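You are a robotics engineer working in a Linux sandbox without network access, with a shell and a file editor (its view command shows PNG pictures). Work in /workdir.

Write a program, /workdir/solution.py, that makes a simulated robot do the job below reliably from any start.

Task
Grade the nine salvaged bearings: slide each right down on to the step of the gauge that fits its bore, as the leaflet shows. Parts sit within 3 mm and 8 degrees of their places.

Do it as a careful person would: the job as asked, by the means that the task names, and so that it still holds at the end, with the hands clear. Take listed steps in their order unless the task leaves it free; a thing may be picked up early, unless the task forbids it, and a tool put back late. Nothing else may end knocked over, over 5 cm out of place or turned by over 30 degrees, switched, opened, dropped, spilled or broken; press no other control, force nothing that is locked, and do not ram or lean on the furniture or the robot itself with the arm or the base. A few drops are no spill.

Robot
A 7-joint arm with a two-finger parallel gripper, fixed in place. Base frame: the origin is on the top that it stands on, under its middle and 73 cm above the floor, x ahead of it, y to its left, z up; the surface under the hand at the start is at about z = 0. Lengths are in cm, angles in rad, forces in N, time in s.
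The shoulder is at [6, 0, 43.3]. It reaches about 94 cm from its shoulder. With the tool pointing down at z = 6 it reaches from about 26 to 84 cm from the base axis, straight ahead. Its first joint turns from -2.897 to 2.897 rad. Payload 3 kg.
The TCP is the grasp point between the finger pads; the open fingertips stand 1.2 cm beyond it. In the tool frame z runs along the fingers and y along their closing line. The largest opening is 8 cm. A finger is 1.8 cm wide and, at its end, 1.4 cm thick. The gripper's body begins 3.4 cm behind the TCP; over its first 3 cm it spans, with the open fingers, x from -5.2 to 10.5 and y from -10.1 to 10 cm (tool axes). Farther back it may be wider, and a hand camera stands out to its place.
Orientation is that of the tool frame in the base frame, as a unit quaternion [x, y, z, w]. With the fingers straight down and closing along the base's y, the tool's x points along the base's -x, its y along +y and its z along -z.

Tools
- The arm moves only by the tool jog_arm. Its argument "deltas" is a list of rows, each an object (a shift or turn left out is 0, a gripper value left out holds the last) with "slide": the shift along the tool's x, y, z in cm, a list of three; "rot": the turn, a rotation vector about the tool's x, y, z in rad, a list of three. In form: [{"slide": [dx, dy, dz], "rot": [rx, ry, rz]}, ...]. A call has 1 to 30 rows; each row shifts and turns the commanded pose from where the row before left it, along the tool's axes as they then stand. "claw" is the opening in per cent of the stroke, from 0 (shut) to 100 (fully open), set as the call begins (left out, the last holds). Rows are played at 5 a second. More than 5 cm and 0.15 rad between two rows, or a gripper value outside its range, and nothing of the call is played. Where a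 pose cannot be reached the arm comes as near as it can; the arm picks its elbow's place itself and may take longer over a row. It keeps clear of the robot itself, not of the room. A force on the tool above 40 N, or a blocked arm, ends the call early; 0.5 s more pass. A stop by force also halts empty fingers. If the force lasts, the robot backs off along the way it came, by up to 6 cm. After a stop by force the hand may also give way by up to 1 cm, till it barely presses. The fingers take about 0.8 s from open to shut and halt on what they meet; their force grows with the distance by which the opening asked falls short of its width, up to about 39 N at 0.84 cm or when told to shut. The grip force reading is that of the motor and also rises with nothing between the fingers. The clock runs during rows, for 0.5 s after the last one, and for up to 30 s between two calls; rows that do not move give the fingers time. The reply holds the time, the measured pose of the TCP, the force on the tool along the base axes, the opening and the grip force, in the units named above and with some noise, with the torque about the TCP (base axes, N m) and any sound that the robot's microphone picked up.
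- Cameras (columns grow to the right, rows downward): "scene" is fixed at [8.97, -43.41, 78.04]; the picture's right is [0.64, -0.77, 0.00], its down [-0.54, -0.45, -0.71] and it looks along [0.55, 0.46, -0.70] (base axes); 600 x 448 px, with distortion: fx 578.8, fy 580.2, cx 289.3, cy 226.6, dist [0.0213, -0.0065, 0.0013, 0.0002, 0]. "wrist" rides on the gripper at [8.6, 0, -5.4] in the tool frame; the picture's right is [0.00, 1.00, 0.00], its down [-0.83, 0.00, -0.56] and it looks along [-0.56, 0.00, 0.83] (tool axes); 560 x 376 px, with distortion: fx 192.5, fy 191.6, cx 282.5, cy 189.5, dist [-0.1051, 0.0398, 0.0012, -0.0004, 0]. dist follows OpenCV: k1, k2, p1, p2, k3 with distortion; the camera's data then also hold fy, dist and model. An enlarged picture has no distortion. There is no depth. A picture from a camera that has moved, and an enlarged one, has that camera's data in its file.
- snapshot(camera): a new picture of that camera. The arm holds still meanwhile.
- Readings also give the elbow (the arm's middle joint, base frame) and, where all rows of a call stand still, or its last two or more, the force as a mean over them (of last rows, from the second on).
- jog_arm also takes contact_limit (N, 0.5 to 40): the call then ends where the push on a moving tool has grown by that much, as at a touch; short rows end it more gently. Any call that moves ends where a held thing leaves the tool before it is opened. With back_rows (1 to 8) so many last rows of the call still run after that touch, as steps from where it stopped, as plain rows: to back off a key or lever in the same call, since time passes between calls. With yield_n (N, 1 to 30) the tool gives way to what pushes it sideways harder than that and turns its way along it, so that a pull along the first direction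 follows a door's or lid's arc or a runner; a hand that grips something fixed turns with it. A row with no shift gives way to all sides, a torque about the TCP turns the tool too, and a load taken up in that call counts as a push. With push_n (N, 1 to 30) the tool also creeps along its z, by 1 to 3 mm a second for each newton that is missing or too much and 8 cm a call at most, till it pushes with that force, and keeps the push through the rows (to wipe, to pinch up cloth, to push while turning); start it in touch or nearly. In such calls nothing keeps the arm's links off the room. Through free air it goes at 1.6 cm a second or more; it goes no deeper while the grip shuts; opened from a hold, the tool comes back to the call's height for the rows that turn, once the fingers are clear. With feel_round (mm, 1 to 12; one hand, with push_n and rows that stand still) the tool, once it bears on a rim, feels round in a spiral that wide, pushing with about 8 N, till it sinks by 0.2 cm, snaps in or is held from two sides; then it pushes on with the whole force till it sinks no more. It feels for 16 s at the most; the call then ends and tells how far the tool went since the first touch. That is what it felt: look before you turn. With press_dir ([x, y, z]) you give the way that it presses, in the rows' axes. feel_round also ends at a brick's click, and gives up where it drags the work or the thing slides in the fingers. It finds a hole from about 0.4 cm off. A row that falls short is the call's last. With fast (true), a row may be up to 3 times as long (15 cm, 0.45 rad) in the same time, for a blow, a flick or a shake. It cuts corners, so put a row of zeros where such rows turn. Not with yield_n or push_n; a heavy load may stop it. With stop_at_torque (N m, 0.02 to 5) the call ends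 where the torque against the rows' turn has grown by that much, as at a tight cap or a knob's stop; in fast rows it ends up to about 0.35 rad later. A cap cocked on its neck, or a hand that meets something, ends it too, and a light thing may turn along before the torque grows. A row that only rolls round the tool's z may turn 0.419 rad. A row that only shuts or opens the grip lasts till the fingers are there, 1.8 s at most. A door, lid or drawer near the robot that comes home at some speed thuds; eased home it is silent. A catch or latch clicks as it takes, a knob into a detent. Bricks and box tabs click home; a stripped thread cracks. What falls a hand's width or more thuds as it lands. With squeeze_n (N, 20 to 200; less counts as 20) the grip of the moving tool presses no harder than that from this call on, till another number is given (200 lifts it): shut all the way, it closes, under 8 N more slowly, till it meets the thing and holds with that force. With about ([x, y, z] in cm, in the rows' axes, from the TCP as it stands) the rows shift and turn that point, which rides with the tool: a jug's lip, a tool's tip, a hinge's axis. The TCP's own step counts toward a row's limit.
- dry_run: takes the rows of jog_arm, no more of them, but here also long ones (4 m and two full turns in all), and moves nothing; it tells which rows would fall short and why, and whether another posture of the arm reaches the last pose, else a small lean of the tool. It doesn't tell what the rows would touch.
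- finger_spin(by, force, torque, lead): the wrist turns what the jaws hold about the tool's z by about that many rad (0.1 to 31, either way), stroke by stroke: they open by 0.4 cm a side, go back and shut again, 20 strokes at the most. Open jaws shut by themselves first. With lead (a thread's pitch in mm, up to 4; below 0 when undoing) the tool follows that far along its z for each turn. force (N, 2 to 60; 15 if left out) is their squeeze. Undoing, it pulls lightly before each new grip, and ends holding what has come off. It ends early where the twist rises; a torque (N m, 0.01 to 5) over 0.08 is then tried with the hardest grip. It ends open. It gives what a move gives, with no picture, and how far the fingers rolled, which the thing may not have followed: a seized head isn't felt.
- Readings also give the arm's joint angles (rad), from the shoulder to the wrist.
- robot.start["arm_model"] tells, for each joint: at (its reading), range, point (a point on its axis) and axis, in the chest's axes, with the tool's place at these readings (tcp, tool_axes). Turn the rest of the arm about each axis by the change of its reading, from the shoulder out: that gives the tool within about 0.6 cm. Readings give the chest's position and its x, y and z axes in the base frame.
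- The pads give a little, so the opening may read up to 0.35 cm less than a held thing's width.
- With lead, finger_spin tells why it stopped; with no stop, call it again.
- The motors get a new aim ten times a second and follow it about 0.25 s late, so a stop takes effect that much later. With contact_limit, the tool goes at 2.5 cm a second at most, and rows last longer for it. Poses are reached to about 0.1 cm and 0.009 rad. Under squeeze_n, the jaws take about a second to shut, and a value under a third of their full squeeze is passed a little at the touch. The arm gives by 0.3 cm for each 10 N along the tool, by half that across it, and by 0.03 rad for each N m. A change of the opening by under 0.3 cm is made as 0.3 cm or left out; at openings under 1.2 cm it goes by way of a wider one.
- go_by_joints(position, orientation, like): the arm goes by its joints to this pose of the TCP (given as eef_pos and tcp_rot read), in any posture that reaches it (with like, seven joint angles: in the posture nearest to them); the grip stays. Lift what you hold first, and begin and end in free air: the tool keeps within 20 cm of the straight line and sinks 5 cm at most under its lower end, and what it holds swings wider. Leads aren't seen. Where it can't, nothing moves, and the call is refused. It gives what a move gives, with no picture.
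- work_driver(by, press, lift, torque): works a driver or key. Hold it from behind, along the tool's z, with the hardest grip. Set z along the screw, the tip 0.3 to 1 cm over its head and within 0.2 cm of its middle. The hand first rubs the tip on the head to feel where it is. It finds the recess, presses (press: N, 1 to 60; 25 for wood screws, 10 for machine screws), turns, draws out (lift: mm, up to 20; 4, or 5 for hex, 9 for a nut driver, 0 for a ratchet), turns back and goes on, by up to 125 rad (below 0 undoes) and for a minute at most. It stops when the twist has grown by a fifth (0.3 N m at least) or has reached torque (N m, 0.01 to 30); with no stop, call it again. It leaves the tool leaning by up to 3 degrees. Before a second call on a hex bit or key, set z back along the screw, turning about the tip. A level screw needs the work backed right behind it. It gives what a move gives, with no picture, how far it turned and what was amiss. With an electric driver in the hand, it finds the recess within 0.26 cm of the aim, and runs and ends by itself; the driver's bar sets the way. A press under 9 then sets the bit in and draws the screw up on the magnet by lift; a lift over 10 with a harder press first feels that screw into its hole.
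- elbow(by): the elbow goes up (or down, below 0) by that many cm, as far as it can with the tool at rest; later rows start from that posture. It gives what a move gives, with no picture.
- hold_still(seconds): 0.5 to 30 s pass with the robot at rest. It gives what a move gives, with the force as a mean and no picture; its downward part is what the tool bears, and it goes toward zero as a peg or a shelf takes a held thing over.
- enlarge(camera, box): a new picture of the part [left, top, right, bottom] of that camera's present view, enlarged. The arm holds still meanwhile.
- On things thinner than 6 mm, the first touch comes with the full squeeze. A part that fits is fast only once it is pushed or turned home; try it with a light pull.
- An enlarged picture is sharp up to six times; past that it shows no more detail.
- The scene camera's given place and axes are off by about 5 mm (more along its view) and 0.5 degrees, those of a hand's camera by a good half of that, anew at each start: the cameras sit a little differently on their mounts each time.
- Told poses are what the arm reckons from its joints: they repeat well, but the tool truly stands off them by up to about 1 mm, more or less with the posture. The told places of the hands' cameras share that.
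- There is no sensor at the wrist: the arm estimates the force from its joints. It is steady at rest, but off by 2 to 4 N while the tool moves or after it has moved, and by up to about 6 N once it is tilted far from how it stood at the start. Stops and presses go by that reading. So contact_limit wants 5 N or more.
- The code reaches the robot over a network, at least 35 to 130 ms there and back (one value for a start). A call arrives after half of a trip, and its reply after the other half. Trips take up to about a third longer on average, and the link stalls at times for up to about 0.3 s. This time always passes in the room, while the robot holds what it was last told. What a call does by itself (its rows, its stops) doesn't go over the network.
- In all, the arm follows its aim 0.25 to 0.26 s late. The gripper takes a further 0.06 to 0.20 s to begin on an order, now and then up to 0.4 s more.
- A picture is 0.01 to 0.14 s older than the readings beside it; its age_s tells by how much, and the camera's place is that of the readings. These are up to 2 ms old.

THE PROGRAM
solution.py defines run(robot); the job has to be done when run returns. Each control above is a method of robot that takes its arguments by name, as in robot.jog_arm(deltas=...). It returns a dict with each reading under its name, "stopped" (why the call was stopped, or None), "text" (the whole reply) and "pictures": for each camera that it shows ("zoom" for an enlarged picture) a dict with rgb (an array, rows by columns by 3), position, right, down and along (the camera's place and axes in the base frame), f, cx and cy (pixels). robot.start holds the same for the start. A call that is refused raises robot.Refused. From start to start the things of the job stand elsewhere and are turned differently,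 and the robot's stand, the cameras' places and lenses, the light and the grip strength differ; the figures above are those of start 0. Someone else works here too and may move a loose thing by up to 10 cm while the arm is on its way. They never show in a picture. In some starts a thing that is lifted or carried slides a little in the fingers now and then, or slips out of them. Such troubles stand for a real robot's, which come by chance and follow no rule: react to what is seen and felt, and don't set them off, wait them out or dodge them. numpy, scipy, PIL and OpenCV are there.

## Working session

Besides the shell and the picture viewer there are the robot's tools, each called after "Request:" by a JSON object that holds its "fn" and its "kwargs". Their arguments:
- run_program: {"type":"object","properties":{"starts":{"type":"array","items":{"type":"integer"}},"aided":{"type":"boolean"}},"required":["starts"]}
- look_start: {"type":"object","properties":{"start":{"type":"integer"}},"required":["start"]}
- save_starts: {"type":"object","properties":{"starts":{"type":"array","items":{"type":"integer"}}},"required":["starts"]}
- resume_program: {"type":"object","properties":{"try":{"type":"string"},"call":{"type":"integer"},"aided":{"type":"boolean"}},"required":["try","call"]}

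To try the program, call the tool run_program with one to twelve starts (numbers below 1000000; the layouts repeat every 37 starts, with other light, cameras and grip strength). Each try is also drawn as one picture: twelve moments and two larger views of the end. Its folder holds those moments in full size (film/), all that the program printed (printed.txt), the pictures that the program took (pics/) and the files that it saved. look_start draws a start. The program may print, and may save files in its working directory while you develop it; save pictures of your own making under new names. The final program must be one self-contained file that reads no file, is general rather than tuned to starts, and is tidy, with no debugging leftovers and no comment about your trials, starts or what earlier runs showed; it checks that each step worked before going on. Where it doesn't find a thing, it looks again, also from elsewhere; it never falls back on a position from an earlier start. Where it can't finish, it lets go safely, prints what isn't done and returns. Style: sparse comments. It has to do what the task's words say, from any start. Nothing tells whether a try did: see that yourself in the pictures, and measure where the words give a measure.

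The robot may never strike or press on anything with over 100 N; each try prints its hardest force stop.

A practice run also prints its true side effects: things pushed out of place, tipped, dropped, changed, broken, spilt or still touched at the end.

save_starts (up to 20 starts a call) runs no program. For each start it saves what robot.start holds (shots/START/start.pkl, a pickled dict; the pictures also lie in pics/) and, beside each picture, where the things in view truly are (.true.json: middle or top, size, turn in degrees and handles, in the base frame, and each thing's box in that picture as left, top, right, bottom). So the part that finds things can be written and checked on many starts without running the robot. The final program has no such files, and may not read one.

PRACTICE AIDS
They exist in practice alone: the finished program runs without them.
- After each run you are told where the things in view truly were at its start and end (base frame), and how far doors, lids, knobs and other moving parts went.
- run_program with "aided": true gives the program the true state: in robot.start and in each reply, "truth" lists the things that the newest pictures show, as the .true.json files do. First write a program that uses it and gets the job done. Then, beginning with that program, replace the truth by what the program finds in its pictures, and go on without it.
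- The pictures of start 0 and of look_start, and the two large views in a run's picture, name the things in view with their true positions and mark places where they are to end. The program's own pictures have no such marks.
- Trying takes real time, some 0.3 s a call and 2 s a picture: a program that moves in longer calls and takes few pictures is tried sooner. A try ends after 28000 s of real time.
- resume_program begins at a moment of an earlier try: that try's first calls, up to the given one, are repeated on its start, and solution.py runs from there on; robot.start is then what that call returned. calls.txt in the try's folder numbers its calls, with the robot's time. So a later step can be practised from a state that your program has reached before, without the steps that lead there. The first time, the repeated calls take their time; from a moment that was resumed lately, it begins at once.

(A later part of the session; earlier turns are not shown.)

```bash
cd /workdir/dev; cat p5_job.py
```

```text
class Job:
    def __init__(self, robot):
        self.robot, self.arm, self.world = robot, Arm(robot), World()
        self.planner = Planner(self.arm, self.world)
        self.lens = Picture(robot.start['pictures']['wrist'])
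        self.mount = np.zeros(6)
        self.offset = self.camera_offset(self.lens.data)
        self.held = None
        self.way_out = []

    def camera_offset(self, data):
        return data['position'] - self.arm.pose.position - self.arm.pose.axes @ CAMERA.position

    def picture(self, data):
        self.offset += 0.25 * (self.camera_offset(data) - self.offset)
        return Picture(data, self.mount, self.offset)

    def snapshot(self):
        return self.picture(self.robot.snapshot(camera='wrist')['pictures']['wrist'])

    def zoom(self, target, radius):
        ray = (target - self.arm.pose.position - self.arm.pose.axes @ CAMERA.position) @ self.arm.pose.axes @ CAMERA.axes
        point = self.lens.position + self.lens.axes @ (ray - self.mount[:3])
        size = self.lens.size
        half = size * np.clip(radius * self.lens.scale(point) / size[1], 1 / 12, 1 / 2)
        middle = np.clip(self.lens.project(point), half, size - half)
        box = [int(round(v)) for v in np.r_[middle - half, middle + half]]
        return self.picture(self.robot.enlarge(camera='wrist', box=box)['pictures']['zoom'])

    def points(self):
        return hand_points(self.arm.width, self.held)

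    def move(self, poses, step=4.0, **options):
        """Move the tool; True if it arrived. Raises Retry if the bearing has left the fingers."""
        arrived = self.arm.move(poses, step, **options)
        if self.held is not None and (not arrived or self.arm.width < 2 * self.held.kind.outer - 0.3):
            self.arm.grip(0)
            if self.arm.width < 0.5:
                self.world.last_seen[self.held.kind] = self.arm.pose.position * [1, 1, 0]
                self.held = None
                raise Retry('it slipped out of the fingers')
        return arrived

    def go(self, plans, opening=None):
        """Travel to the first pose of the best plan that the arm can carry out."""
        points = self.points() if opening is None else np.r_[self.points(), hand_points(opening)]
        options = {} if opening is None else {'claw': claw_for(opening)}
        for plan in islice(plans, 25):
            for straight in True, False:
                route = self.planner.route(plan.joints, points, straight)
                if route and self.arm.can_follow(route + plan.poses):
                    if not self.move(route, **options) and not self.move(route[-1:], 1.0, contact_limit=TOUCH):
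                        raise Retry('the arm did not get there')
                    self.arm.raise_elbow(plan.joints)
                    return plan
        raise Retry('no clear way for the arm')

    def look_at(self, target, direction, distance):
        self.go(self.planner.views(target, unit(direction), distance, self.points()))

    def rise(self, height):
        self.move([shifted(self.arm.aim, max(height - self.arm.aim.position[2], 0) * UP)])

    def find_gauge(self):
        """Place the gauge, the leaflet and the board, and calibrate the camera on the posts."""
        guesses = [find_plate(Picture(data)) for data in self.robot.start['pictures'].values()]
        places = [gauge * [1, 1, 0] for gauge, score in sorted(guesses, key=lambda guess: -guess[1]) if score > 0.35]
        places += [55 * spokes(8)[i] for i in (0, 1, -1, 2, -2)]
        if self.world.gauge is not None:
            places.insert(0, self.world.gauge * [1, 1, 0])
        for place in places:
            try:
                self.look_at(place, UP, 42)
                overview = self.snapshot()
                gauge, score = find_plate(overview)
                if score > 0.45:
                    self.world.gauge = self.oriented(gauge)
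                    return self.measure_table(overview)
            except Retry:
                continue
        raise Retry('the gauge was not found')

    def oriented(self, gauge):
        """The plate's pose or its half turn, whichever has the posts in their order."""
        turned = gauge + [0, 0, np.pi]
        picture = self.zoom(placed(gauge, [0, 0, 7]), 11)
        scores = [sum(locate_post(picture, post, placed(pose, POST_PLACES[post]), 1.0, 0.3)[1] for post in (0, 2))
                  for pose in (gauge, turned)]
        return gauge if scores[0] > scores[1] else turned

    def measure_table(self, overview):
        world = self.world
        pictures = [overview]
        for side in world.gauge, world.gauge + [0, 0, np.pi]:
            self.look_at(placed(side, [0, 22, 12]), turn(side[2] * UP) @ [0, -0.7, 1], 38)
            pictures.append(self.snapshot())
            leaflet, score = find_leaflet(pictures, side)
            if score > 0.4:
                world.leaflet = leaflet
                break
        else:
            raise Retry('the leaflet was not found')
        self.calibrate_camera()
        for picture in pictures:
            picture.remount(self.mount)
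        world.leaflet = find_leaflet(pictures, side)[0]
        world.board = find_board(pictures, world.gauge)[0]

    def calibrate_camera(self):
        sightings = []
        for side, distance in CALIBRATION_VIEWS:
            feet = self.world.feet()
            try:
                self.look_at(feet[1] + 7.5 * UP, turn((self.world.gauge[2] + side) * UP) @ [0.45, 0, 1], distance)
            except Retry:
                continue
            for post in 0, 2:
                picture = self.zoom(feet[post] + 7.5 * UP, 3.6)
                foot, score = locate_post(picture, post, feet[post], 1.2, 0.6)
                if score > 0.5:
                    sightings.append((picture, post, foot))
            while len(sightings) >= 6:
                mount, gauge, misfit = calibrate(sightings, self.world.gauge)
                if misfit.max() < 0.07:
                    self.mount, self.world.gauge = mount, gauge
                    return
                del sightings[misfit.argmax()]
        raise Retry('the posts could not be measured')

    def note_rings(self, picture):
        """Update the loose bearings from a picture, and return those that it shows."""
        world, seen = self.world, {}
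        for ring in find_rings(picture, [kind for kind in KINDS if kind not in world.seated], world.doubt):
            if ring.kind in seen or world.explains(picture, ring) or any(look_alike(picture, ring, other) for other in seen.values()):
                continue
            if ring.score > SURE or np.linalg.norm(ring.top - world.loose.get(ring.kind, ring).top) < 1.5:
                seen[ring.kind] = world.loose[ring.kind] = world.settled(ring)
            if ring.score > SURE:
                world.last_seen[ring.kind] = ring.top * [1, 1, 0]
        return seen

    def scan(self, spot, direction=UP):
        try:
            self.look_at(spot + 2 * UP, direction, 27)
        except Retry:
            return
        known = set(self.world.loose)
        for kind, ring in self.note_rings(self.zoom(spot + 2 * UP, 12)).items():
            if ring.score < SURE and kind not in known:
                self.world.loose.pop(kind)
                self.note_rings(self.zoom(ring.top, kind.outer + 2))

    def survey(self):
        for spot in placed(self.world.board, [[-24, 8, 0], [-24, -8, 0], [23, -8, 0], [23, 8, 0]]):
            self.scan(spot)

    def find(self, kind):
        """Look for the bearing where it was last seen, then ever farther off, from above and from the side."""
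        world = self.world
        last = world.last_seen.get(kind, world.gauge * [1, 1, 0])
        spots = placed(world.board, grid(span(48, 16), span(32, 16), [0]))
        spots = [spot for spot in spots if np.linalg.norm(spot) < 98 and world.to_tall(spot + 8 * UP) > -3]
        spots = [last] + sorted(spots, key=lambda spot: np.linalg.norm(spot - last))
        slants = [UP + 0.8 * out for out in spokes(3)]
        views = [(spot, UP) for spot in spots[:7]] + [(spot, slant) for slant in slants for spot in spots[:1]]
        views += [(spot, UP) for spot in spots[7:]] + [(spot, slant) for slant in slants[:2] for spot in spots[1:16]]
        for view in views:
            if kind in world.loose:
                return
            self.scan(*view)
        if kind not in world.loose:
            raise Lost('it was not found')

    def approach(self, kind):
        """Bring the open fingers to a standoff from the bearing, and return the plan for the grasp."""
        for _ in range(4):
            expected = self.world.loose[kind]
            plan = self.go(self.planner.grasps(expected), opening_for(kind))
            ring = self.note_rings(self.zoom(expected.top, kind.outer + 3.5)).get(kind)
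            if ring is None:
                raise Retry('it is not where it was seen')
            poses = adjusted_grasp(plan, expected, ring)
            close = np.linalg.norm(ring.top - expected.top) < 1.0 and angle(ring.normal, expected.normal) < 0.15
            if close and self.planner.grasp_cost(ring, plan.option, poses) < np.inf:
                return plan._replace(poses=poses)
        raise Retry('its place is unclear')

    def pick(self, kind):
        try:
            plan = self.approach(kind)
        finally:
            ring = self.world.loose.pop(kind)
        (standoff, knee, goal), opening = plan.poses, opening_for(kind, plan.option[3])
        self.planner.failed_grasps.append(goal)
        self.way_out = [standoff]
        if not self.move([standoff, knee], 1.0, contact_limit=TOUCH, claw=claw_for(opening)):
            raise Retry('the hand touched something on its way in')
        self.way_out = [knee, standoff]
        self.move([goal], 0.3, contact_limit=TOUCH)
        if np.linalg.norm(self.arm.pose.position - goal.position) > 0.25:
            raise Retry('the fingers touched something')
        self.arm.grip(0)
        held = ring_in_tool(ring, self.arm.pose)
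        skew = abs(held.normal[1])
        if not -0.35 < self.arm.width - 2 * kind.outer < 0.15 + skew * kind.width:
            self.arm.grip(opening)
            raise Retry('the fingers did not close on it')
        self.planner.failed_grasps.pop()
        self.held = held._replace(top=held.top - middle_of(held) * [0, 1, 0])
        self.withdraw()
        if skew > 0.07:
            raise Retry('it has to be laid flat first')

    def withdraw(self):
        poses, self.way_out = self.way_out, []
        for pose in poses:
            self.move([pose], 1.5)

    def measure_held(self):
        """Measure how the bearing sits in the fingers."""
        kind = self.held.kind
        guess = ring_in_base(self.held, self.arm.pose)
        picture = self.zoom(guess.top, kind.outer + 1.0)

        def doubt(ring):
            inside = ring_in_tool(ring, picture.tool())
            middle = middle_of(inside)
            return max(abs(middle[1]), np.linalg.norm(middle) - 2.2, abs(inside.normal[1]))

        rings = find_rings(picture, [kind], doubt)
        if not rings:
            raise Retry('it cannot be seen in the fingers')
        self.held = ring_in_tool(rings[0], picture.tool())

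    def measure_post(self, kind):
        """The seat's place as the camera sees it from here."""
        foot = self.world.feet()[kind.post]
        first = max(kind.step - 1, 1)
        picture = self.zoom(foot + STEP_TOPS[kind.post, first:].mean() * UP, STEP_RADII[kind.post, first] + 1.3)
        found, score = locate_post(picture, kind.post, foot, 0.6, 0.05, first)
        if score < 0.45:
            raise Moved('its post is not where it was seen')
        return self.world.seat(kind).top + (found - foot) * [1, 1, 0]

    def slide_on(self, kind):
        step_top, tip = STEP_TOPS[kind.post, [kind.step, 3]]
        for nudge in NUDGES:
            self.measure_held()
            plan = self.go(self.planner.seatings(self.held))
            seat = self.measure_post(kind) + turn(plan.option[0] * UP) @ nudge
            standoff, hover, goal = placing_poses(self.held, seat, tip, plan.option)
            self.move([shifted(hover, 1.3 * UP), hover], 1.5)
            before = self.held
            self.measure_held()
            if np.linalg.norm(self.held.top - before.top) > 0.4 or angle(self.held.normal, before.normal) > 0.1:
                self.move([shifted(hover, 2 * UP)], 1.5)
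                continue
            standoff, hover, goal = placing_poses(self.held, seat, tip, plan.option)
            self.way_out = [shifted(hover, 1.3 * UP)]
            entry = shifted(goal, (step_top + 0.3 + kind.width - seat[2] - plan.option[1]) * UP)
            if self.move([hover, hover, entry], 0.5, contact_limit=TOUCH):
                if self.move([shifted(goal, -0.05 * UP)], 0.12, contact_limit=TOUCH):
                    return self.let_go()
                self.measure_held()
                ring = ring_in_base(self.held, self.arm.pose)
                if ring.top[2] - kind.width < step_top - 0.7:
                    return self.let_go()
            self.withdraw()
        raise Retry('it does not go on to its step')

    def let_go(self):
        self.arm.grip(opening_for(self.held.kind))
        self.held = None
        self.withdraw()

    def check_seated(self, kind):
        seat = self.world.seat(kind)
        self.world.last_seen[kind] = seat.top * [1, 1, 0]
        for side in None, -1.2, 0.6, 2.6:
            if side is not None:
                self.look_at(seat.top, turn((self.world.gauge[2] + side) * UP) @ [0.35, 0, 1], 19)
            picture = self.zoom(seat.top, kind.outer + 1.5)
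            for ring in [fit_ring(picture, seat, (5, 3, 2))] + find_rings(picture, [kind], self.world.doubt):
                if ring.score > 0.5 and self.world.is_seated(ring):
                    return self.world.seated.append(kind)
        raise Retry('it is not down on its step')

    def put_down(self):
        """Lay the held bearing on a free spot of the board: flat, or else rim first."""
        world, kind = self.world, self.held.kind
        spots = placed(world.board, grid(span(24, 4), span(10, 5), [BOARD[2]]))
        free = np.minimum(world.to_parts(spots + UP, kind.outer), world.to_tall(spots + 8 * UP) - 8)
        order = np.argsort(np.linalg.norm(spots - self.arm.pose.position, axis=1) + np.abs(np.linalg.norm(spots, axis=1) - 50)
                           - 15 * np.minimum(free, 3))
        for normal, spot in product((self.held.normal, grasped(kind, np.pi / 4).normal), spots[order[free[order] > 1]][:5]):
            with suppress(Retry):
                plan = self.go(self.planner.placings(stand_in(self.held, normal), spot + kind.width * UP, 5))
                self.way_out = plan.poses[1:2]
                self.move(plan.poses[1:], 0.5, contact_limit=TOUCH)
                world.last_seen[kind] = spot * [1, 1, 0]
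                self.let_go()
            if self.held is None:
                return

    def recover(self):
        """Get clear, and empty the hand."""
        with suppress(Retry):
            self.withdraw()
            if self.held is not None:
                self.put_down()
            if self.held is not None:
                self.way_out = [self.arm.aim]
                self.move([shifted(self.arm.aim, -self.arm.aim.position * UP)], 0.5, contact_limit=TOUCH)
                self.world.last_seen[self.held.kind] = self.arm.pose.position * [1, 1, 0]
                self.let_go()

    def grade(self, kind):
        for _ in range(6):
            try:
                self.find(kind)
                if self.world.is_seated(self.world.loose[kind]):
                    del self.world.loose[kind]
                else:
                    self.pick(kind)
                    self.slide_on(kind)
                return self.check_seated(kind)
            except Retry as reason:
                print(f'{kind.name} bearing: {reason}')
                self.recover()
                if isinstance(reason, Lost):
                    return
                if isinstance(reason, Moved):
                    self.find_gauge()

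    def run(self):
        self.rise(38)
        self.find_gauge()
        self.survey()
        seated = self.world.seated
        for step in 1, 2, 3:
            for kind in 2 * [kind for kind in KINDS if kind.step == step]:
                if sum(other.post == kind.post for other in seated) == step - 1:
                    self.grade(kind)


def run(robot):
    job = Job(robot)
    try:
        job.run()
    except (Retry, robot.Refused) as reason:
        print(f'Stopped: {reason}')
        job.recover()
    job.rise(22)
    missing = [kind.name for kind in KINDS if kind not in job.world.seated]
    print('Not seated: ' + ', '.join(missing) if missing else 'All nine bearings are seated.')
```

```bash
cd /workdir/dev; cp -r /workdir/dev /workdir/dev_bak4; cat debug.py x_drop.py brief.sh t_view.py; ls ../runs | tail -30
```

```text
import pickle, time, traceback
np.set_printoptions(precision=2, suppress=True, linewidth=200)
LOG = []
LIMIT = 3000
T0 = time.time()
TRUTH = {}
NPIC = [0]
def _wrap(owner, name, show):
    f = getattr(owner, name) if not isinstance(owner, dict) else owner[name]
    def g(*a, **k):
        t = time.process_time()
        r = f(*a, **k)
        try:
            m = show(r, *a, **k)
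            if m is not None: print('  [%4.0f %.1f] %s:' % (time.time() - T0, time.process_time() - t, name), m, flush=True)
        except Exception: traceback.print_exc()
        return r
    if isinstance(owner, dict): owner[name] = g
    else: setattr(owner, name, g)
def _err(ring):
    t = TRUTH.get(ring.kind.name + ' bearing')
    c = ring.top - ring.kind.width / 2 * ring.normal
    s = '%s %.2f c %s tilt %.1f' % (ring.kind.name, ring.score, c, np.degrees(angle(ring.normal, UP)))
    return s if t is None else s + ' ERR %s/%s' % (c - t['centre'], t['tilt'])
def _perr(p, name):
    t = TRUTH.get(name)
    if p is None: return None
    return np.r_[p[:2], np.degrees(p[2])] if t is None else ('ERR', np.r_[p[:2] - t['centre'][:2], (np.degrees(p[2]) - t['yaw'] + 180) % 360 - 180])
class Spy:
    def __init__(s, robot):
        s.r = robot; s.start = robot.start; s.Refused = robot.Refused
        for t in robot.start.get('truth') or []: TRUTH[t['name']] = t
    def __getattr__(s, n):
        def f(**k):
            if time.time() - T0 > LIMIT: raise KeyError('watchdog')
            r = getattr(s.r, n)(**k)
            for t in r.get('truth') or []: TRUTH[t['name']] = t
            if r.get('pictures'): NPIC[0] += 1; next(iter(r['pictures'].values()))['n'] = NPIC[0]
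            if r.get('stopped'): print('    STOP', n, r['stopped'][:90], r.get('eef_pos'), r.get('force'), r.get('width'))
            if 'would fall short' in r: print('    DRY', r['would fall short'])
            extra = [k for k in r if k not in s.start and k not in ('truth', 'would fall short', 'mean force') and not k.startswith('joints') and r[k] != '']
            if extra: print('    EXTRA', {k: r[k] for k in extra})
            return r
        return f
G = globals()
_n = lambda p: '#%s' % p.data.get('n')
_wrap(G, 'find_plate', lambda r, p: (_n(p), _perr(r[0], 'bearing gauge'), round(float(r[1]), 2)))
_wrap(G, 'find_leaflet', lambda r, *a: (_perr(r[0], 'leaflet'), round(float(r[1]), 2)))
_wrap(G, 'find_board', lambda r, *a: (_perr(r[0], 'bearing board'), round(float(r[1]), 2)))
def _lp(r, p, post, foot, *a):
    LOG.append(('post', p.data.get('n'), p.position, p.axes, post, foot, a, r)); return '%s post %d shift %s score %.2f' % (_n(p), post, r[0] - foot, r[1])
_wrap(G, 'locate_post', _lp)
_wrap(G, 'calibrate', lambda r, *a: (r[0][:3], 1000 * r[0][3:], _perr(r[1], 'bearing gauge'), 10 * r[2]))
def _fr(r, p, kinds, pl):
    best = {}
    for x in r: best.setdefault(x.kind, x)
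    LOG.append(('rings', p.data.get('n'), p.position, p.axes, [k.name for k in kinds], pl.__name__, [(x.kind.name, x.top, x.normal, x.score) for x in r], dict(TRUTH)))
    return _n(p) + ' ' + pl.__name__ + ''.join('\n        ' + _err(x) for x in best.values())
_wrap(G, 'find_rings', _fr)
_wrap(Job, 'go', lambda r, j, *a: 'cost %.1f opt %s at %s q %s plan-q %s' % (r.cost, np.degrees(r.option), j.arm.pose.position, j.arm.joints, j.arm.joints - r.joints))
_wrap(Job, 'measure_held', lambda r, j: 'top %s pitch %.1f roll %.1f w %.2f' % (j.held.top, np.degrees(np.arctan2(j.held.normal[0], -j.held.normal[2])), np.degrees(j.held.normal[1]), j.arm.width))
_wrap(Job, 'grade', lambda r, j, k: '======== %s %s %s' % (k.name, k in j.world.seated, TRUTH.get(k.name + ' bearing', {}).get('centre')))
_run = run
def run(robot):
    try: _run(Spy(robot))
    except Exception: traceback.print_exc(file=__import__('sys').stdout)
    for _ in range(28): print(' ' * 100)
    pickle.dump(LOG, open('log.pkl', 'wb'))

LIMIT = 5000
_slide = Job.slide_on
_dropped = set()
def slide_on(self, kind):
    rng = np.random.default_rng(int(abs(self.world.gauge[0]) * 1e5) + KINDS.index(kind))
    if kind in _dropped or rng.random() > (0.35 if kind.step == 1 else 0.85):
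        return _slide(self, kind)
    _dropped.add(kind)
    self.measure_held()
    self.go(self.planner.seatings(self.held))
    self.move([shifted(self.arm.aim, 1.5 * UP)])
    here = ring_in_base(self.held, self.arm.aim).top
    spot = placed(self.world.gauge, [np.clip(POST_PLACES[kind.post, 0] + rng.uniform(-7, 7), -10, 10), rng.uniform(-2, 3), here[2]])
    self.move([shifted(self.arm.aim, spot - here)] * 2)
    d = rng.choice([0, 1.5]) * spokes(8)[rng.integers(8)]
    self.arm.move([shifted(self.arm.aim, i * d) for i in (1, 2, 3)], claw=claw_for(opening_for(kind)))
    self.robot.hold_still(seconds=1.5)
    self.world.last_seen[kind] = self.arm.pose.position * [1, 1, 0]
    self.held = None
    raise Retry('NOTE dropped at %s' % local(self.world.gauge, spot))
Job.slide_on = slide_on
_pick = Job.pick
def pick(self, kind):
    r = self.world.loose[kind]
    if kind in _dropped: print('   NOTE pick', kind.name, 'local', local(self.world.gauge, middle_of(r)), 'tilt %.0f' % np.degrees(angle(r.normal, UP)), 'score %.2f' % r.score)
    return _pick(self, kind)
Job.pick = pick
#!/bin/bash
for d in /workdir/runs/$1*; do echo "#### $d"; grep -v EXTRA $d/printed.txt | grep -E "STOP|DRY|calibrate|bearing:|=====|Stopped|seated|Error|find_plate|find_leaflet|find_board|NOTE" | sed 's/jog_arm stopped in //; s/: the force on the tool changed by as much as was asked; the commanded po[s]*//; s/array//g' | cut -c1-170; done
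from rl import *
R=Run(sys.argv[1]); ims=[]
for n in map(int,sys.argv[2:]):
    p=R.pic(n); e=R.entry(n)[0]
    im=cv2.resize(np.ascontiguousarray(p.data['rgb'][:,:,::-1]),None,fx=1,fy=1)
    if e[0]=='rings' and e[6]:
        name,top,normal,sc=e[6][0]; k=[k for k in KINDS if k.name==name][0]
        im=draw(p,face_edges(k,top,normal,24)[0],im=im)
    cv2.putText(im,str(n),(5,20),0,0.6,(255,255,0),2); ims.append(im)
while len(ims)%3: ims.append(ims[0]*0)
cv2.imwrite('/tmp/v.png',np.vstack([np.hstack(ims[i:i+3]) for i in range(0,len(ims),3)]))
017_start19
017_start20
017_start21
017_start22
017_start23
017_start24
017_start26
017_start27
018_start28
018_start30
018_start31
018_start32
018_start33
018_start34
018_start35
018_start36
018_start40
018_start46
018_start53
018_start54
019_start38
019_start42
019_start44
019_start46
019_start54
019_start55
019_start57
019_start60
019_start61
019_start73
```

```bash
cd /workdir/dev; ls ../runs/019_start54 ../runs/019_start54/pics | head -30; grep -n -B25 -A12 "not where it was seen" ../runs/019_start54/printed.txt | cut -c1-220 | head -120
```

```text
../runs/019_start54:
calls.txt
film
film.png
log.pkl
pics
printed.txt
solution.py

../runs/019_start54/pics:
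000_scene.json
000_scene.png
000_wrist.json
000_wrist.png
005_wrist.json
005_wrist.png
006_zoom.json
006_zoom.png
010_wrist.json
010_wrist.png
013_zoom.json
013_zoom.png
014_zoom.json
014_zoom.png
018_zoom.json
018_zoom.png
019_zoom.json
019_zoom.png
025_zoom.json
025_zoom.png
195-  [ 787 0.8] measure_held: top [-0.37 -0.07  0.53] pitch 34.7 roll -1.1 w 3.10
196-  [ 794 0.3] go: cost 0.4 opt [60.  0.] at [24.9  43.   12.89] q [ 1.52  0.68 -0.39  1.98  0.29  1.17 -0.12] plan-q [ 0.39  0.05 -0.39 -0.01  0.26  0.04 -0.19]
197-  [ 795 0.1] locate_post: #60 post 0 shift [0.1  0.   0.01] score 0.93
198-  [ 801 0.8] find_rings: #61 doubt
199-        small blue 0.91 c [23.11 39.4  10.44] tilt 0.3 ERR [ 0.11 -0.1   0.04]/0
200-  [ 801 0.9] measure_held: top [-0.37 -0.07  0.53] pitch 35.0 roll -1.0 w 3.10
201-  [ 821 0.8] find_rings: #62 doubt
202-        small blue 0.89 c [23.04 39.43  8.01] tilt 0.2 ERR [ 0.04 -0.07  0.01]/0
203-  [ 821 6.7] grade: ======== small blue True [23.0, 39.5, 8.0]
204-  [ 832 3.1] go: cost 1.0 opt [ 0. 30.  0.  0.] at [30.15 66.02 10.57] q [ 1.32  1.14 -0.33  1.15  0.81  1.28  0.73] plan-q [ 0.27  0.04 -0.43 -0.05  0.4   0.14 -0.15]
205-  [ 834 0.4] find_rings: #63 doubt
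206-        small black 0.90 c [30.1  65.94  1.63] tilt 1.1 ERR [ 0.   -0.06 -0.07]/0
207-  [ 849 0.6] find_rings: #64 doubt
208-        small black 0.84 c [30.12 65.88  9.46] tilt 0.7 ERR [ 0.02 -0.12 -0.04]/0
209-  [ 849 0.6] measure_held: top [-0.39 -0.07  0.59] pitch 30.2 roll -0.7 w 2.91
210-  [ 856 0.3] go: cost 0.3 opt [75.  0.] at [24.12 52.57 12.96] q [ 1.58  0.82 -0.38  1.69  0.24  1.22 -0.21] plan-q [ 0.33  0.05 -0.37 -0.    0.28  0.02 -0.17]
211-small black bearing: NOTE dropped at [-4.73  2.48 13.76]
212-  [ 865 0.4] go: cost 0.6 opt [75. 35.  3.] at [22.39 53.31 19.62] q [ 1.6   0.75 -0.39  1.61  0.21  1.44 -0.18] plan-q [ 0.32  0.04 -0.38 -0.    0.23  0.02 -0.16]
213-  [ 869 1.8] find_rings: #65 doubt
214-        small black 0.68 c [22.86 55.42  9.87] tilt 3.8 ERR [ 1.86 10.82  5.67]/46
215-  [ 872 1.1] find_rings: #66 doubt
216-        small black 0.91 c [20.96 44.64  4.15] tilt 45.7 ERR [-0.04  0.04 -0.05]/46
217-   NOTE pick small black local [-3.36  2.53  4.15] tilt 46 score 0.91
218-  [ 914 12.2] go: cost 3.4 opt [-120.     0.    57.3    0.     7.5] at [20.38 45.41 12.57] q [ 1.16  0.45  0.08  2.4  -0.48  0.35 -2.5 ] plan-q [-0.2   0.    0.17 -0.02 -0.21  0.03  0.14]
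219-  [ 922 2.3] find_rings: #67 doubt
220:small black bearing: it is not where it was seen
221-  [ 931 0.4] go: cost 0.9 opt [75. 35.  3.] at [22.25 49.93 19.57] q [ 1.63  0.66 -0.41  1.78  0.2   1.37 -0.2 ] plan-q [ 0.36  0.04 -0.41  0.    0.23  0.01 -0.17]
222-  [ 935 2.2] find_rings: #68 doubt
223-        small red 0.77 c [33.65 29.63  1.7 ] tilt 2.5 ERR [-0.15  0.03  0.1 ]/0
224-        small black 0.66 c [21.02 44.66  4.24] tilt 48.6 ERR [0.02 0.06 0.04]/46
225-  [ 942 1.6] find_rings: #69 doubt
226-        small black 0.95 c [21.   44.65  4.14] tilt 45.6 ERR [-0.    0.05 -0.06]/46
227-   NOTE pick small black local [-3.35  2.49  4.14] tilt 46 score 0.95
228-  [ 985 14.3] go: cost 3.3 opt [-120.     0.    57.3    0.     7.5] at [20.48 45.35 12.53] q [ 1.18  0.45  0.06  2.4  -0.47  0.36 -2.5 ] plan-q [-0.18  0.    0.15 -0.02 -0.19  0.04  0.14]
229-  [ 992 2.8] find_rings: #70 doubt
230:small black bearing: it is not where it was seen
231-  [1001 0.5] go: cost 0.9 opt [75. 35.  3.] at [22.23 49.87 19.61] q [ 1.64  0.67 -0.43  1.78  0.21  1.37 -0.2 ] plan-q [ 0.37  0.05 -0.42  0.    0.23  0.02 -0.17]
232-  [1007 3.1] find_rings: #71 doubt
233-        small red 0.76 c [33.61 29.72  1.81] tilt 3.2 ERR [-0.19  0.12  0.21]/0
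234-        small black 0.69 c [21.02 44.68  4.45] tilt 48.7 ERR [0.02 0.08 0.25]/46
235-  [1012 1.5] find_rings: #72 doubt
236-        small black 0.93 c [20.99 44.65  4.15] tilt 45.6 ERR [-0.01  0.05 -0.05]/46
237-   NOTE pick small black local [-3.35  2.5   4.15] tilt 46 score 0.93
238-  [1040 13.1] go: cost 3.3 opt [-120.     0.    57.3    0.     7.5] at [20.39 45.39 12.6 ] q [ 1.18  0.45  0.06  2.4  -0.47  0.36 -2.51] plan-q [-0.18 -0.    0.15 -0.01 -0.19  0.03  0.14]
239-  [1047 3.0] find_rings: #73 doubt
240:small black bearing: it is not where it was seen
241-  [1055 0.5] go: cost 0.9 opt [75. 35.  3.] at [22.25 49.87 19.58] q [ 1.64  0.67 -0.43  1.78  0.21  1.37 -0.2 ] plan-q [ 0.37  0.04 -0.42  0.    0.23  0.01 -0.17]
242-  [1061 2.2] find_rings: #74 doubt
243-        small red 0.75 c [33.49 29.85  2.09] tilt 3.0 ERR [-0.31  0.25  0.49]/0
244-        small black 0.69 c [21.03 44.65  4.27] tilt 48.8 ERR [0.03 0.05 0.07]/46
245-  [1068 1.4] find_rings: #75 doubt
246-        small black 0.94 c [20.99 44.64  4.16] tilt 45.6 ERR [-0.01  0.04 -0.04]/46
247-   NOTE pick small black local [-3.36  2.5   4.16] tilt 46 score 0.94
248-  [1099 13.5] go: cost 3.3 opt [-120.     0.    57.3    0.     7.5] at [20.4  45.36 12.55] q [ 1.18  0.45  0.06  2.4  -0.46  0.36 -2.52] plan-q [-0.18  0.    0.16 -0.01 -0.18  0.03  0.13]
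249-  [1110 3.2] find_rings: #76 doubt
250:small black bearing: it is not where it was seen
251-  [1119 0.5] go: cost 0.9 opt [75. 35.  3.] at [22.24 49.88 19.57] q [ 1.63  0.67 -0.41  1.77  0.2   1.37 -0.2 ] plan-q [ 0.36  0.05 -0.41 -0.    0.23  0.01 -0.16]
252-  [1126 2.9] find_rings: #77 doubt
253-        small red 0.77 c [33.54 29.79  2.  ] tilt 1.9 ERR [-0.26  0.19  0.4 ]/0
254-        small black 0.69 c [21.04 44.66  4.23] tilt 48.6 ERR [0.04 0.06 0.03]/46
255-  [1132 1.8] find_rings: #78 doubt
256-        small black 0.94 c [21.   44.65  4.19] tilt 45.7 ERR [ 0.    0.05 -0.01]/46
257-   NOTE pick small black local [-3.35  2.49  4.19] tilt 46 score 0.94
258-  [1174 15.8] go: cost 3.3 opt [-120.     0.    57.3    0.     7.5] at [20.43 45.37 12.59] q [ 1.19  0.45  0.05  2.4  -0.45  0.34 -2.52] plan-q [-0.17  0.    0.14 -0.01 -0.18  0.02  0.13]
259-  [1185 2.9] find_rings: #79 doubt
260:small black bearing: it is not where it was seen
261-  [1185 109.6] grade: ======== small black False [21.0, 44.6, 4.2]
262-  [1211 3.8] go: cost 0.8 opt [45. 35.  0.  0.] at [33.56 29.77 11.09] q [ 1.18  0.59 -0.34  2.21  0.25  1.01 -0.16] plan-q [ 0.37  0.03 -0.34 -0.01  0.23  0.03 -0.18]
263-  [1213 0.4] find_rings: #80 doubt
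264-        small red 0.97 c [33.84 29.56  1.61] tilt 0.3 ERR [ 0.04 -0.04  0.01]/0
265-  [1227 0.6] find_rings: #81 doubt
266-        small red 0.89 c [33.89 29.54  9.42] tilt 0.3 ERR [ 0.09 -0.06  0.02]/0
267-  [1227 0.6] measure_held: top [-0.45 -0.07  0.69] pitch 34.7 roll -0.0 w 2.30
268-  [1233 0.4] go: cost 0.3 opt [75.  0.] at [24.15 60.43 12.71] q [ 1.36  1.09 -0.13  1.12  0.1   1.55 -0.07] plan-q [ 0.08  0.01 -0.13 -0.01  0.11  0.   -0.05]
269-small red bearing: NOTE dropped at [ 2.66  0.88 13.38]
270-  [1240 0.4] go: cost 0.5 opt [75. 35.  3.] at [24.01 56.25 19.62] q [ 1.39  0.82 -0.16  1.44  0.07  1.51 -0.09] plan-q [ 0.12  0.01 -0.16  0.    0.1   0.   -0.06]
271-  [1243 1.8] find_rings: #82 doubt
272-        small red 0.89 c [22.13 52.8   3.39] tilt 8.8 ERR [ 0.03 -0.1   0.19]/180
273-        small black 0.83 c [23.09 55.84  9.92] tilt 3.1 ERR [ 2.09 11.24  5.72]/46
274-  [1247 1.3] find_rings: #83 doubt
275-        small black 0.88 c [20.94 44.68  4.19] tilt 45.8 ERR [-0.06  0.08 -0.01]/46
276-   NOTE pick small red local [4.81 1.41 3.39] tilt 9 score 0.89
277-  [1279 13.0] go: cost 4.1 opt [-120.    0.    0.    0.] at [22.28 52.91 12.13] q [ 0.99  0.64  0.27  2.05 -0.24  0.64 -2.77] plan-q [-0.27  0.02  0.26 -0.   -0.28  0.01  0.18]
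278-  [1289 3.7] find_rings: #84 doubt
279:small red bearing: it is not where it was seen
280-  [1297 0.5] go: cost 0.9 opt [75. 35.  3.] at [23.58 58.43 19.62] q [ 1.54  0.92 -0.37  1.3   0.24  1.59 -0.16] plan-q [ 0.26  0.04 -0.37 -0.01  0.25  0.02 -0.14]
281-  [1301 2.0] find_rings: #85 doubt
282-        small red 0.87 c [22.15 52.89  3.27] tilt 3.3 ERR [ 0.05 -0.01  0.07]/180
283-        small black 0.85 c [23.04 56.23  9.78] tilt 1.7 ERR [ 2.04 11.63  5.58]/46
284-   NOTE pick small red local [4.9  1.4  3.27] tilt 3 score 0.87
285-  [1344 16.7] go: cost 5.2 opt [-120.  -10.    0.    0.] at [22.16 52.85 12.14] q [ 0.9   0.64  0.34  2.07 -0.23  0.6  -2.8 ] plan-q [-0.33  0.04  0.31 -0.   -0.34  0.01  0.23]
286-  [1350 3.0] find_rings: #86 doubt
287-        small red 0.52 c [22.03 52.83  3.15] tilt 0.5 ERR [-0.07 -0.07 -0.05]/180
288-  [1377 10.6] go: cost 4.0 opt [-120.    0.    0.    0.] at [22.04 52.85 11.95] q [ 0.99  0.61  0.25  2.16 -0.34  0.42 -2.68] plan-q [-0.29  0.02  0.25 -0.01 -0.34  0.03  0.24]
289-  [1383 3.2] find_rings: #87 doubt
290-        small red 0.66 c [22.06 52.88  3.19] tilt 0.4 ERR [-0.04 -0.02 -0.01]/180
291-  [1400 1.0] find_rings: #88 doubt
292-        small red 0.95 c [21.98 52.95 11.  ] tilt 0.2 ERR [-0.12  0.05 -0.  ]/180
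293-  [1400 1.0] measure_held: top [-0.03 -0.07  0.48] pitch 0.2 roll -0.2 w 2.30
294-  [1405 0.3] go: cost 0.2 opt [-150.    0.] at [15.68 52.16 12.36] q [ 1.21  0.54  0.15  2.25 -0.22  0.35 -2.12] plan-q [-0.18  0.01  0.15 -0.   -0.22  0.01  0.16]
295-  [1407 0.1] locate_post: #89 post 2 shift [-0.11  0.02  0.04] score 0.86
296-  [1412 0.7] find_rings: #90 doubt
297-        small red 0.94 c [22.97 56.57 10.24] tilt 0.2 ERR [-0.03  0.07  0.04]/180
298-  [1412 0.7] measure_held: top [-0.03 -0.07  0.48] pitch 0.2 roll -0.2 w 2.30
299-  [1432 1.1] find_rings: #91 doubt
300-        small red 0.83 c [22.98 56.56  7.92] tilt 0.4 ERR [-0.02  0.06  0.02]/180
301-  [1432 65.1] grade: ======== small red True [23.0, 56.5, 7.9]
302-   NOTE pick small black local [-3.34  2.52  4.16] tilt 47 score 0.71
303-  [1459 12.6] go: cost 2.9 opt [-120.     0.    57.3    0.     7.5] at [20.44 45.39 12.55] q [ 1.14  0.45  0.1   2.4  -0.51  0.35 -2.48] plan-q [-0.23  0.    0.19 -0.01 -0.23  0.03  0.17]
304-  [1464 2.7] find_rings: #92 doubt
305:small black bearing: it is not where it was seen
306-  [1472 0.4] go: cost 0.9 opt [75. 35.  3.] at [22.25 49.96 19.53] q [ 1.59  0.66 -0.37  1.77  0.18  1.37 -0.18] plan-q [ 0.33  0.04 -0.37 -0.    0.2   0.01 -0.14]
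307-  [1475 1.7] find_rings: #93 doubt
308-        small black 0.66 c [21.02 44.68  4.37] tilt 48.8 ERR [0.02 0.08 0.17]/46
309-  [1479 1.9] find_rings: #94 doubt
310-        small black 0.95 c [20.99 44.65  4.16] tilt 45.7 ERR [-0.01  0.05 -0.04]/46
311-   NOTE pick small black local [-3.34  2.5   4.16] tilt 46 score 0.95
312-  [1502 12.1] go: cost 3.2 opt [-120.     0.    57.3    0.     7.5] at [20.41 45.36 12.56] q [ 1.16  0.45  0.08  2.4  -0.5   0.36 -2.48] plan-q [-0.21  0.    0.17 -0.01 -0.22  0.03  0.16]
313-  [1506 2.0] find_rings: #95 doubt
314:small black bearing: it is not where it was seen
```

```bash
cd /workdir/dev; cat rl.py; python t_view.py 019_start54 65 66 67 82 84 86
```

```text
import pickle,glob,sys,time
from util import load
from mont import mont
exec(''.join(open('/workdir/dev/'+f).read() for f in ('p1_base.py','p2_vision.py','p3_world.py','p4_plan.py')))
np.set_printoptions(precision=3,suppress=True,linewidth=200)
class Run:
    def __init__(s,name):
        s.dir=sorted(glob.glob(f'/workdir/runs/{name}*'))[0]
        s.files=sorted(glob.glob(s.dir+'/pics/*.png'),key=lambda f:int(f.split('/')[-1].split('_')[0]))[2:]
        try: s.log=pickle.load(open(s.dir+'/log.pkl','rb'))
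        except Exception: s.log=[]
    def entry(s,n): return [e for e in s.log if e[1]==n]
    def pic(s,n):
        p=Picture(load(s.files[n-1])); e=s.entry(n)
        if e: p.position,p.axes=e[0][2],e[0][3]
        return p
def draw(p,pts,k=1,col=(0,255,0),im=None):
    if im is None: im=cv2.resize(np.ascontiguousarray(p.data['rgb'][:,:,::-1]),None,fx=k,fy=k,interpolation=cv2.INTER_CUBIC)
    for u in p.project(pts): cv2.circle(im,tuple(np.round(((u+.5)*k-.5)*16).astype(int)),12,col,-1,cv2.LINE_AA,4)
    return im
```

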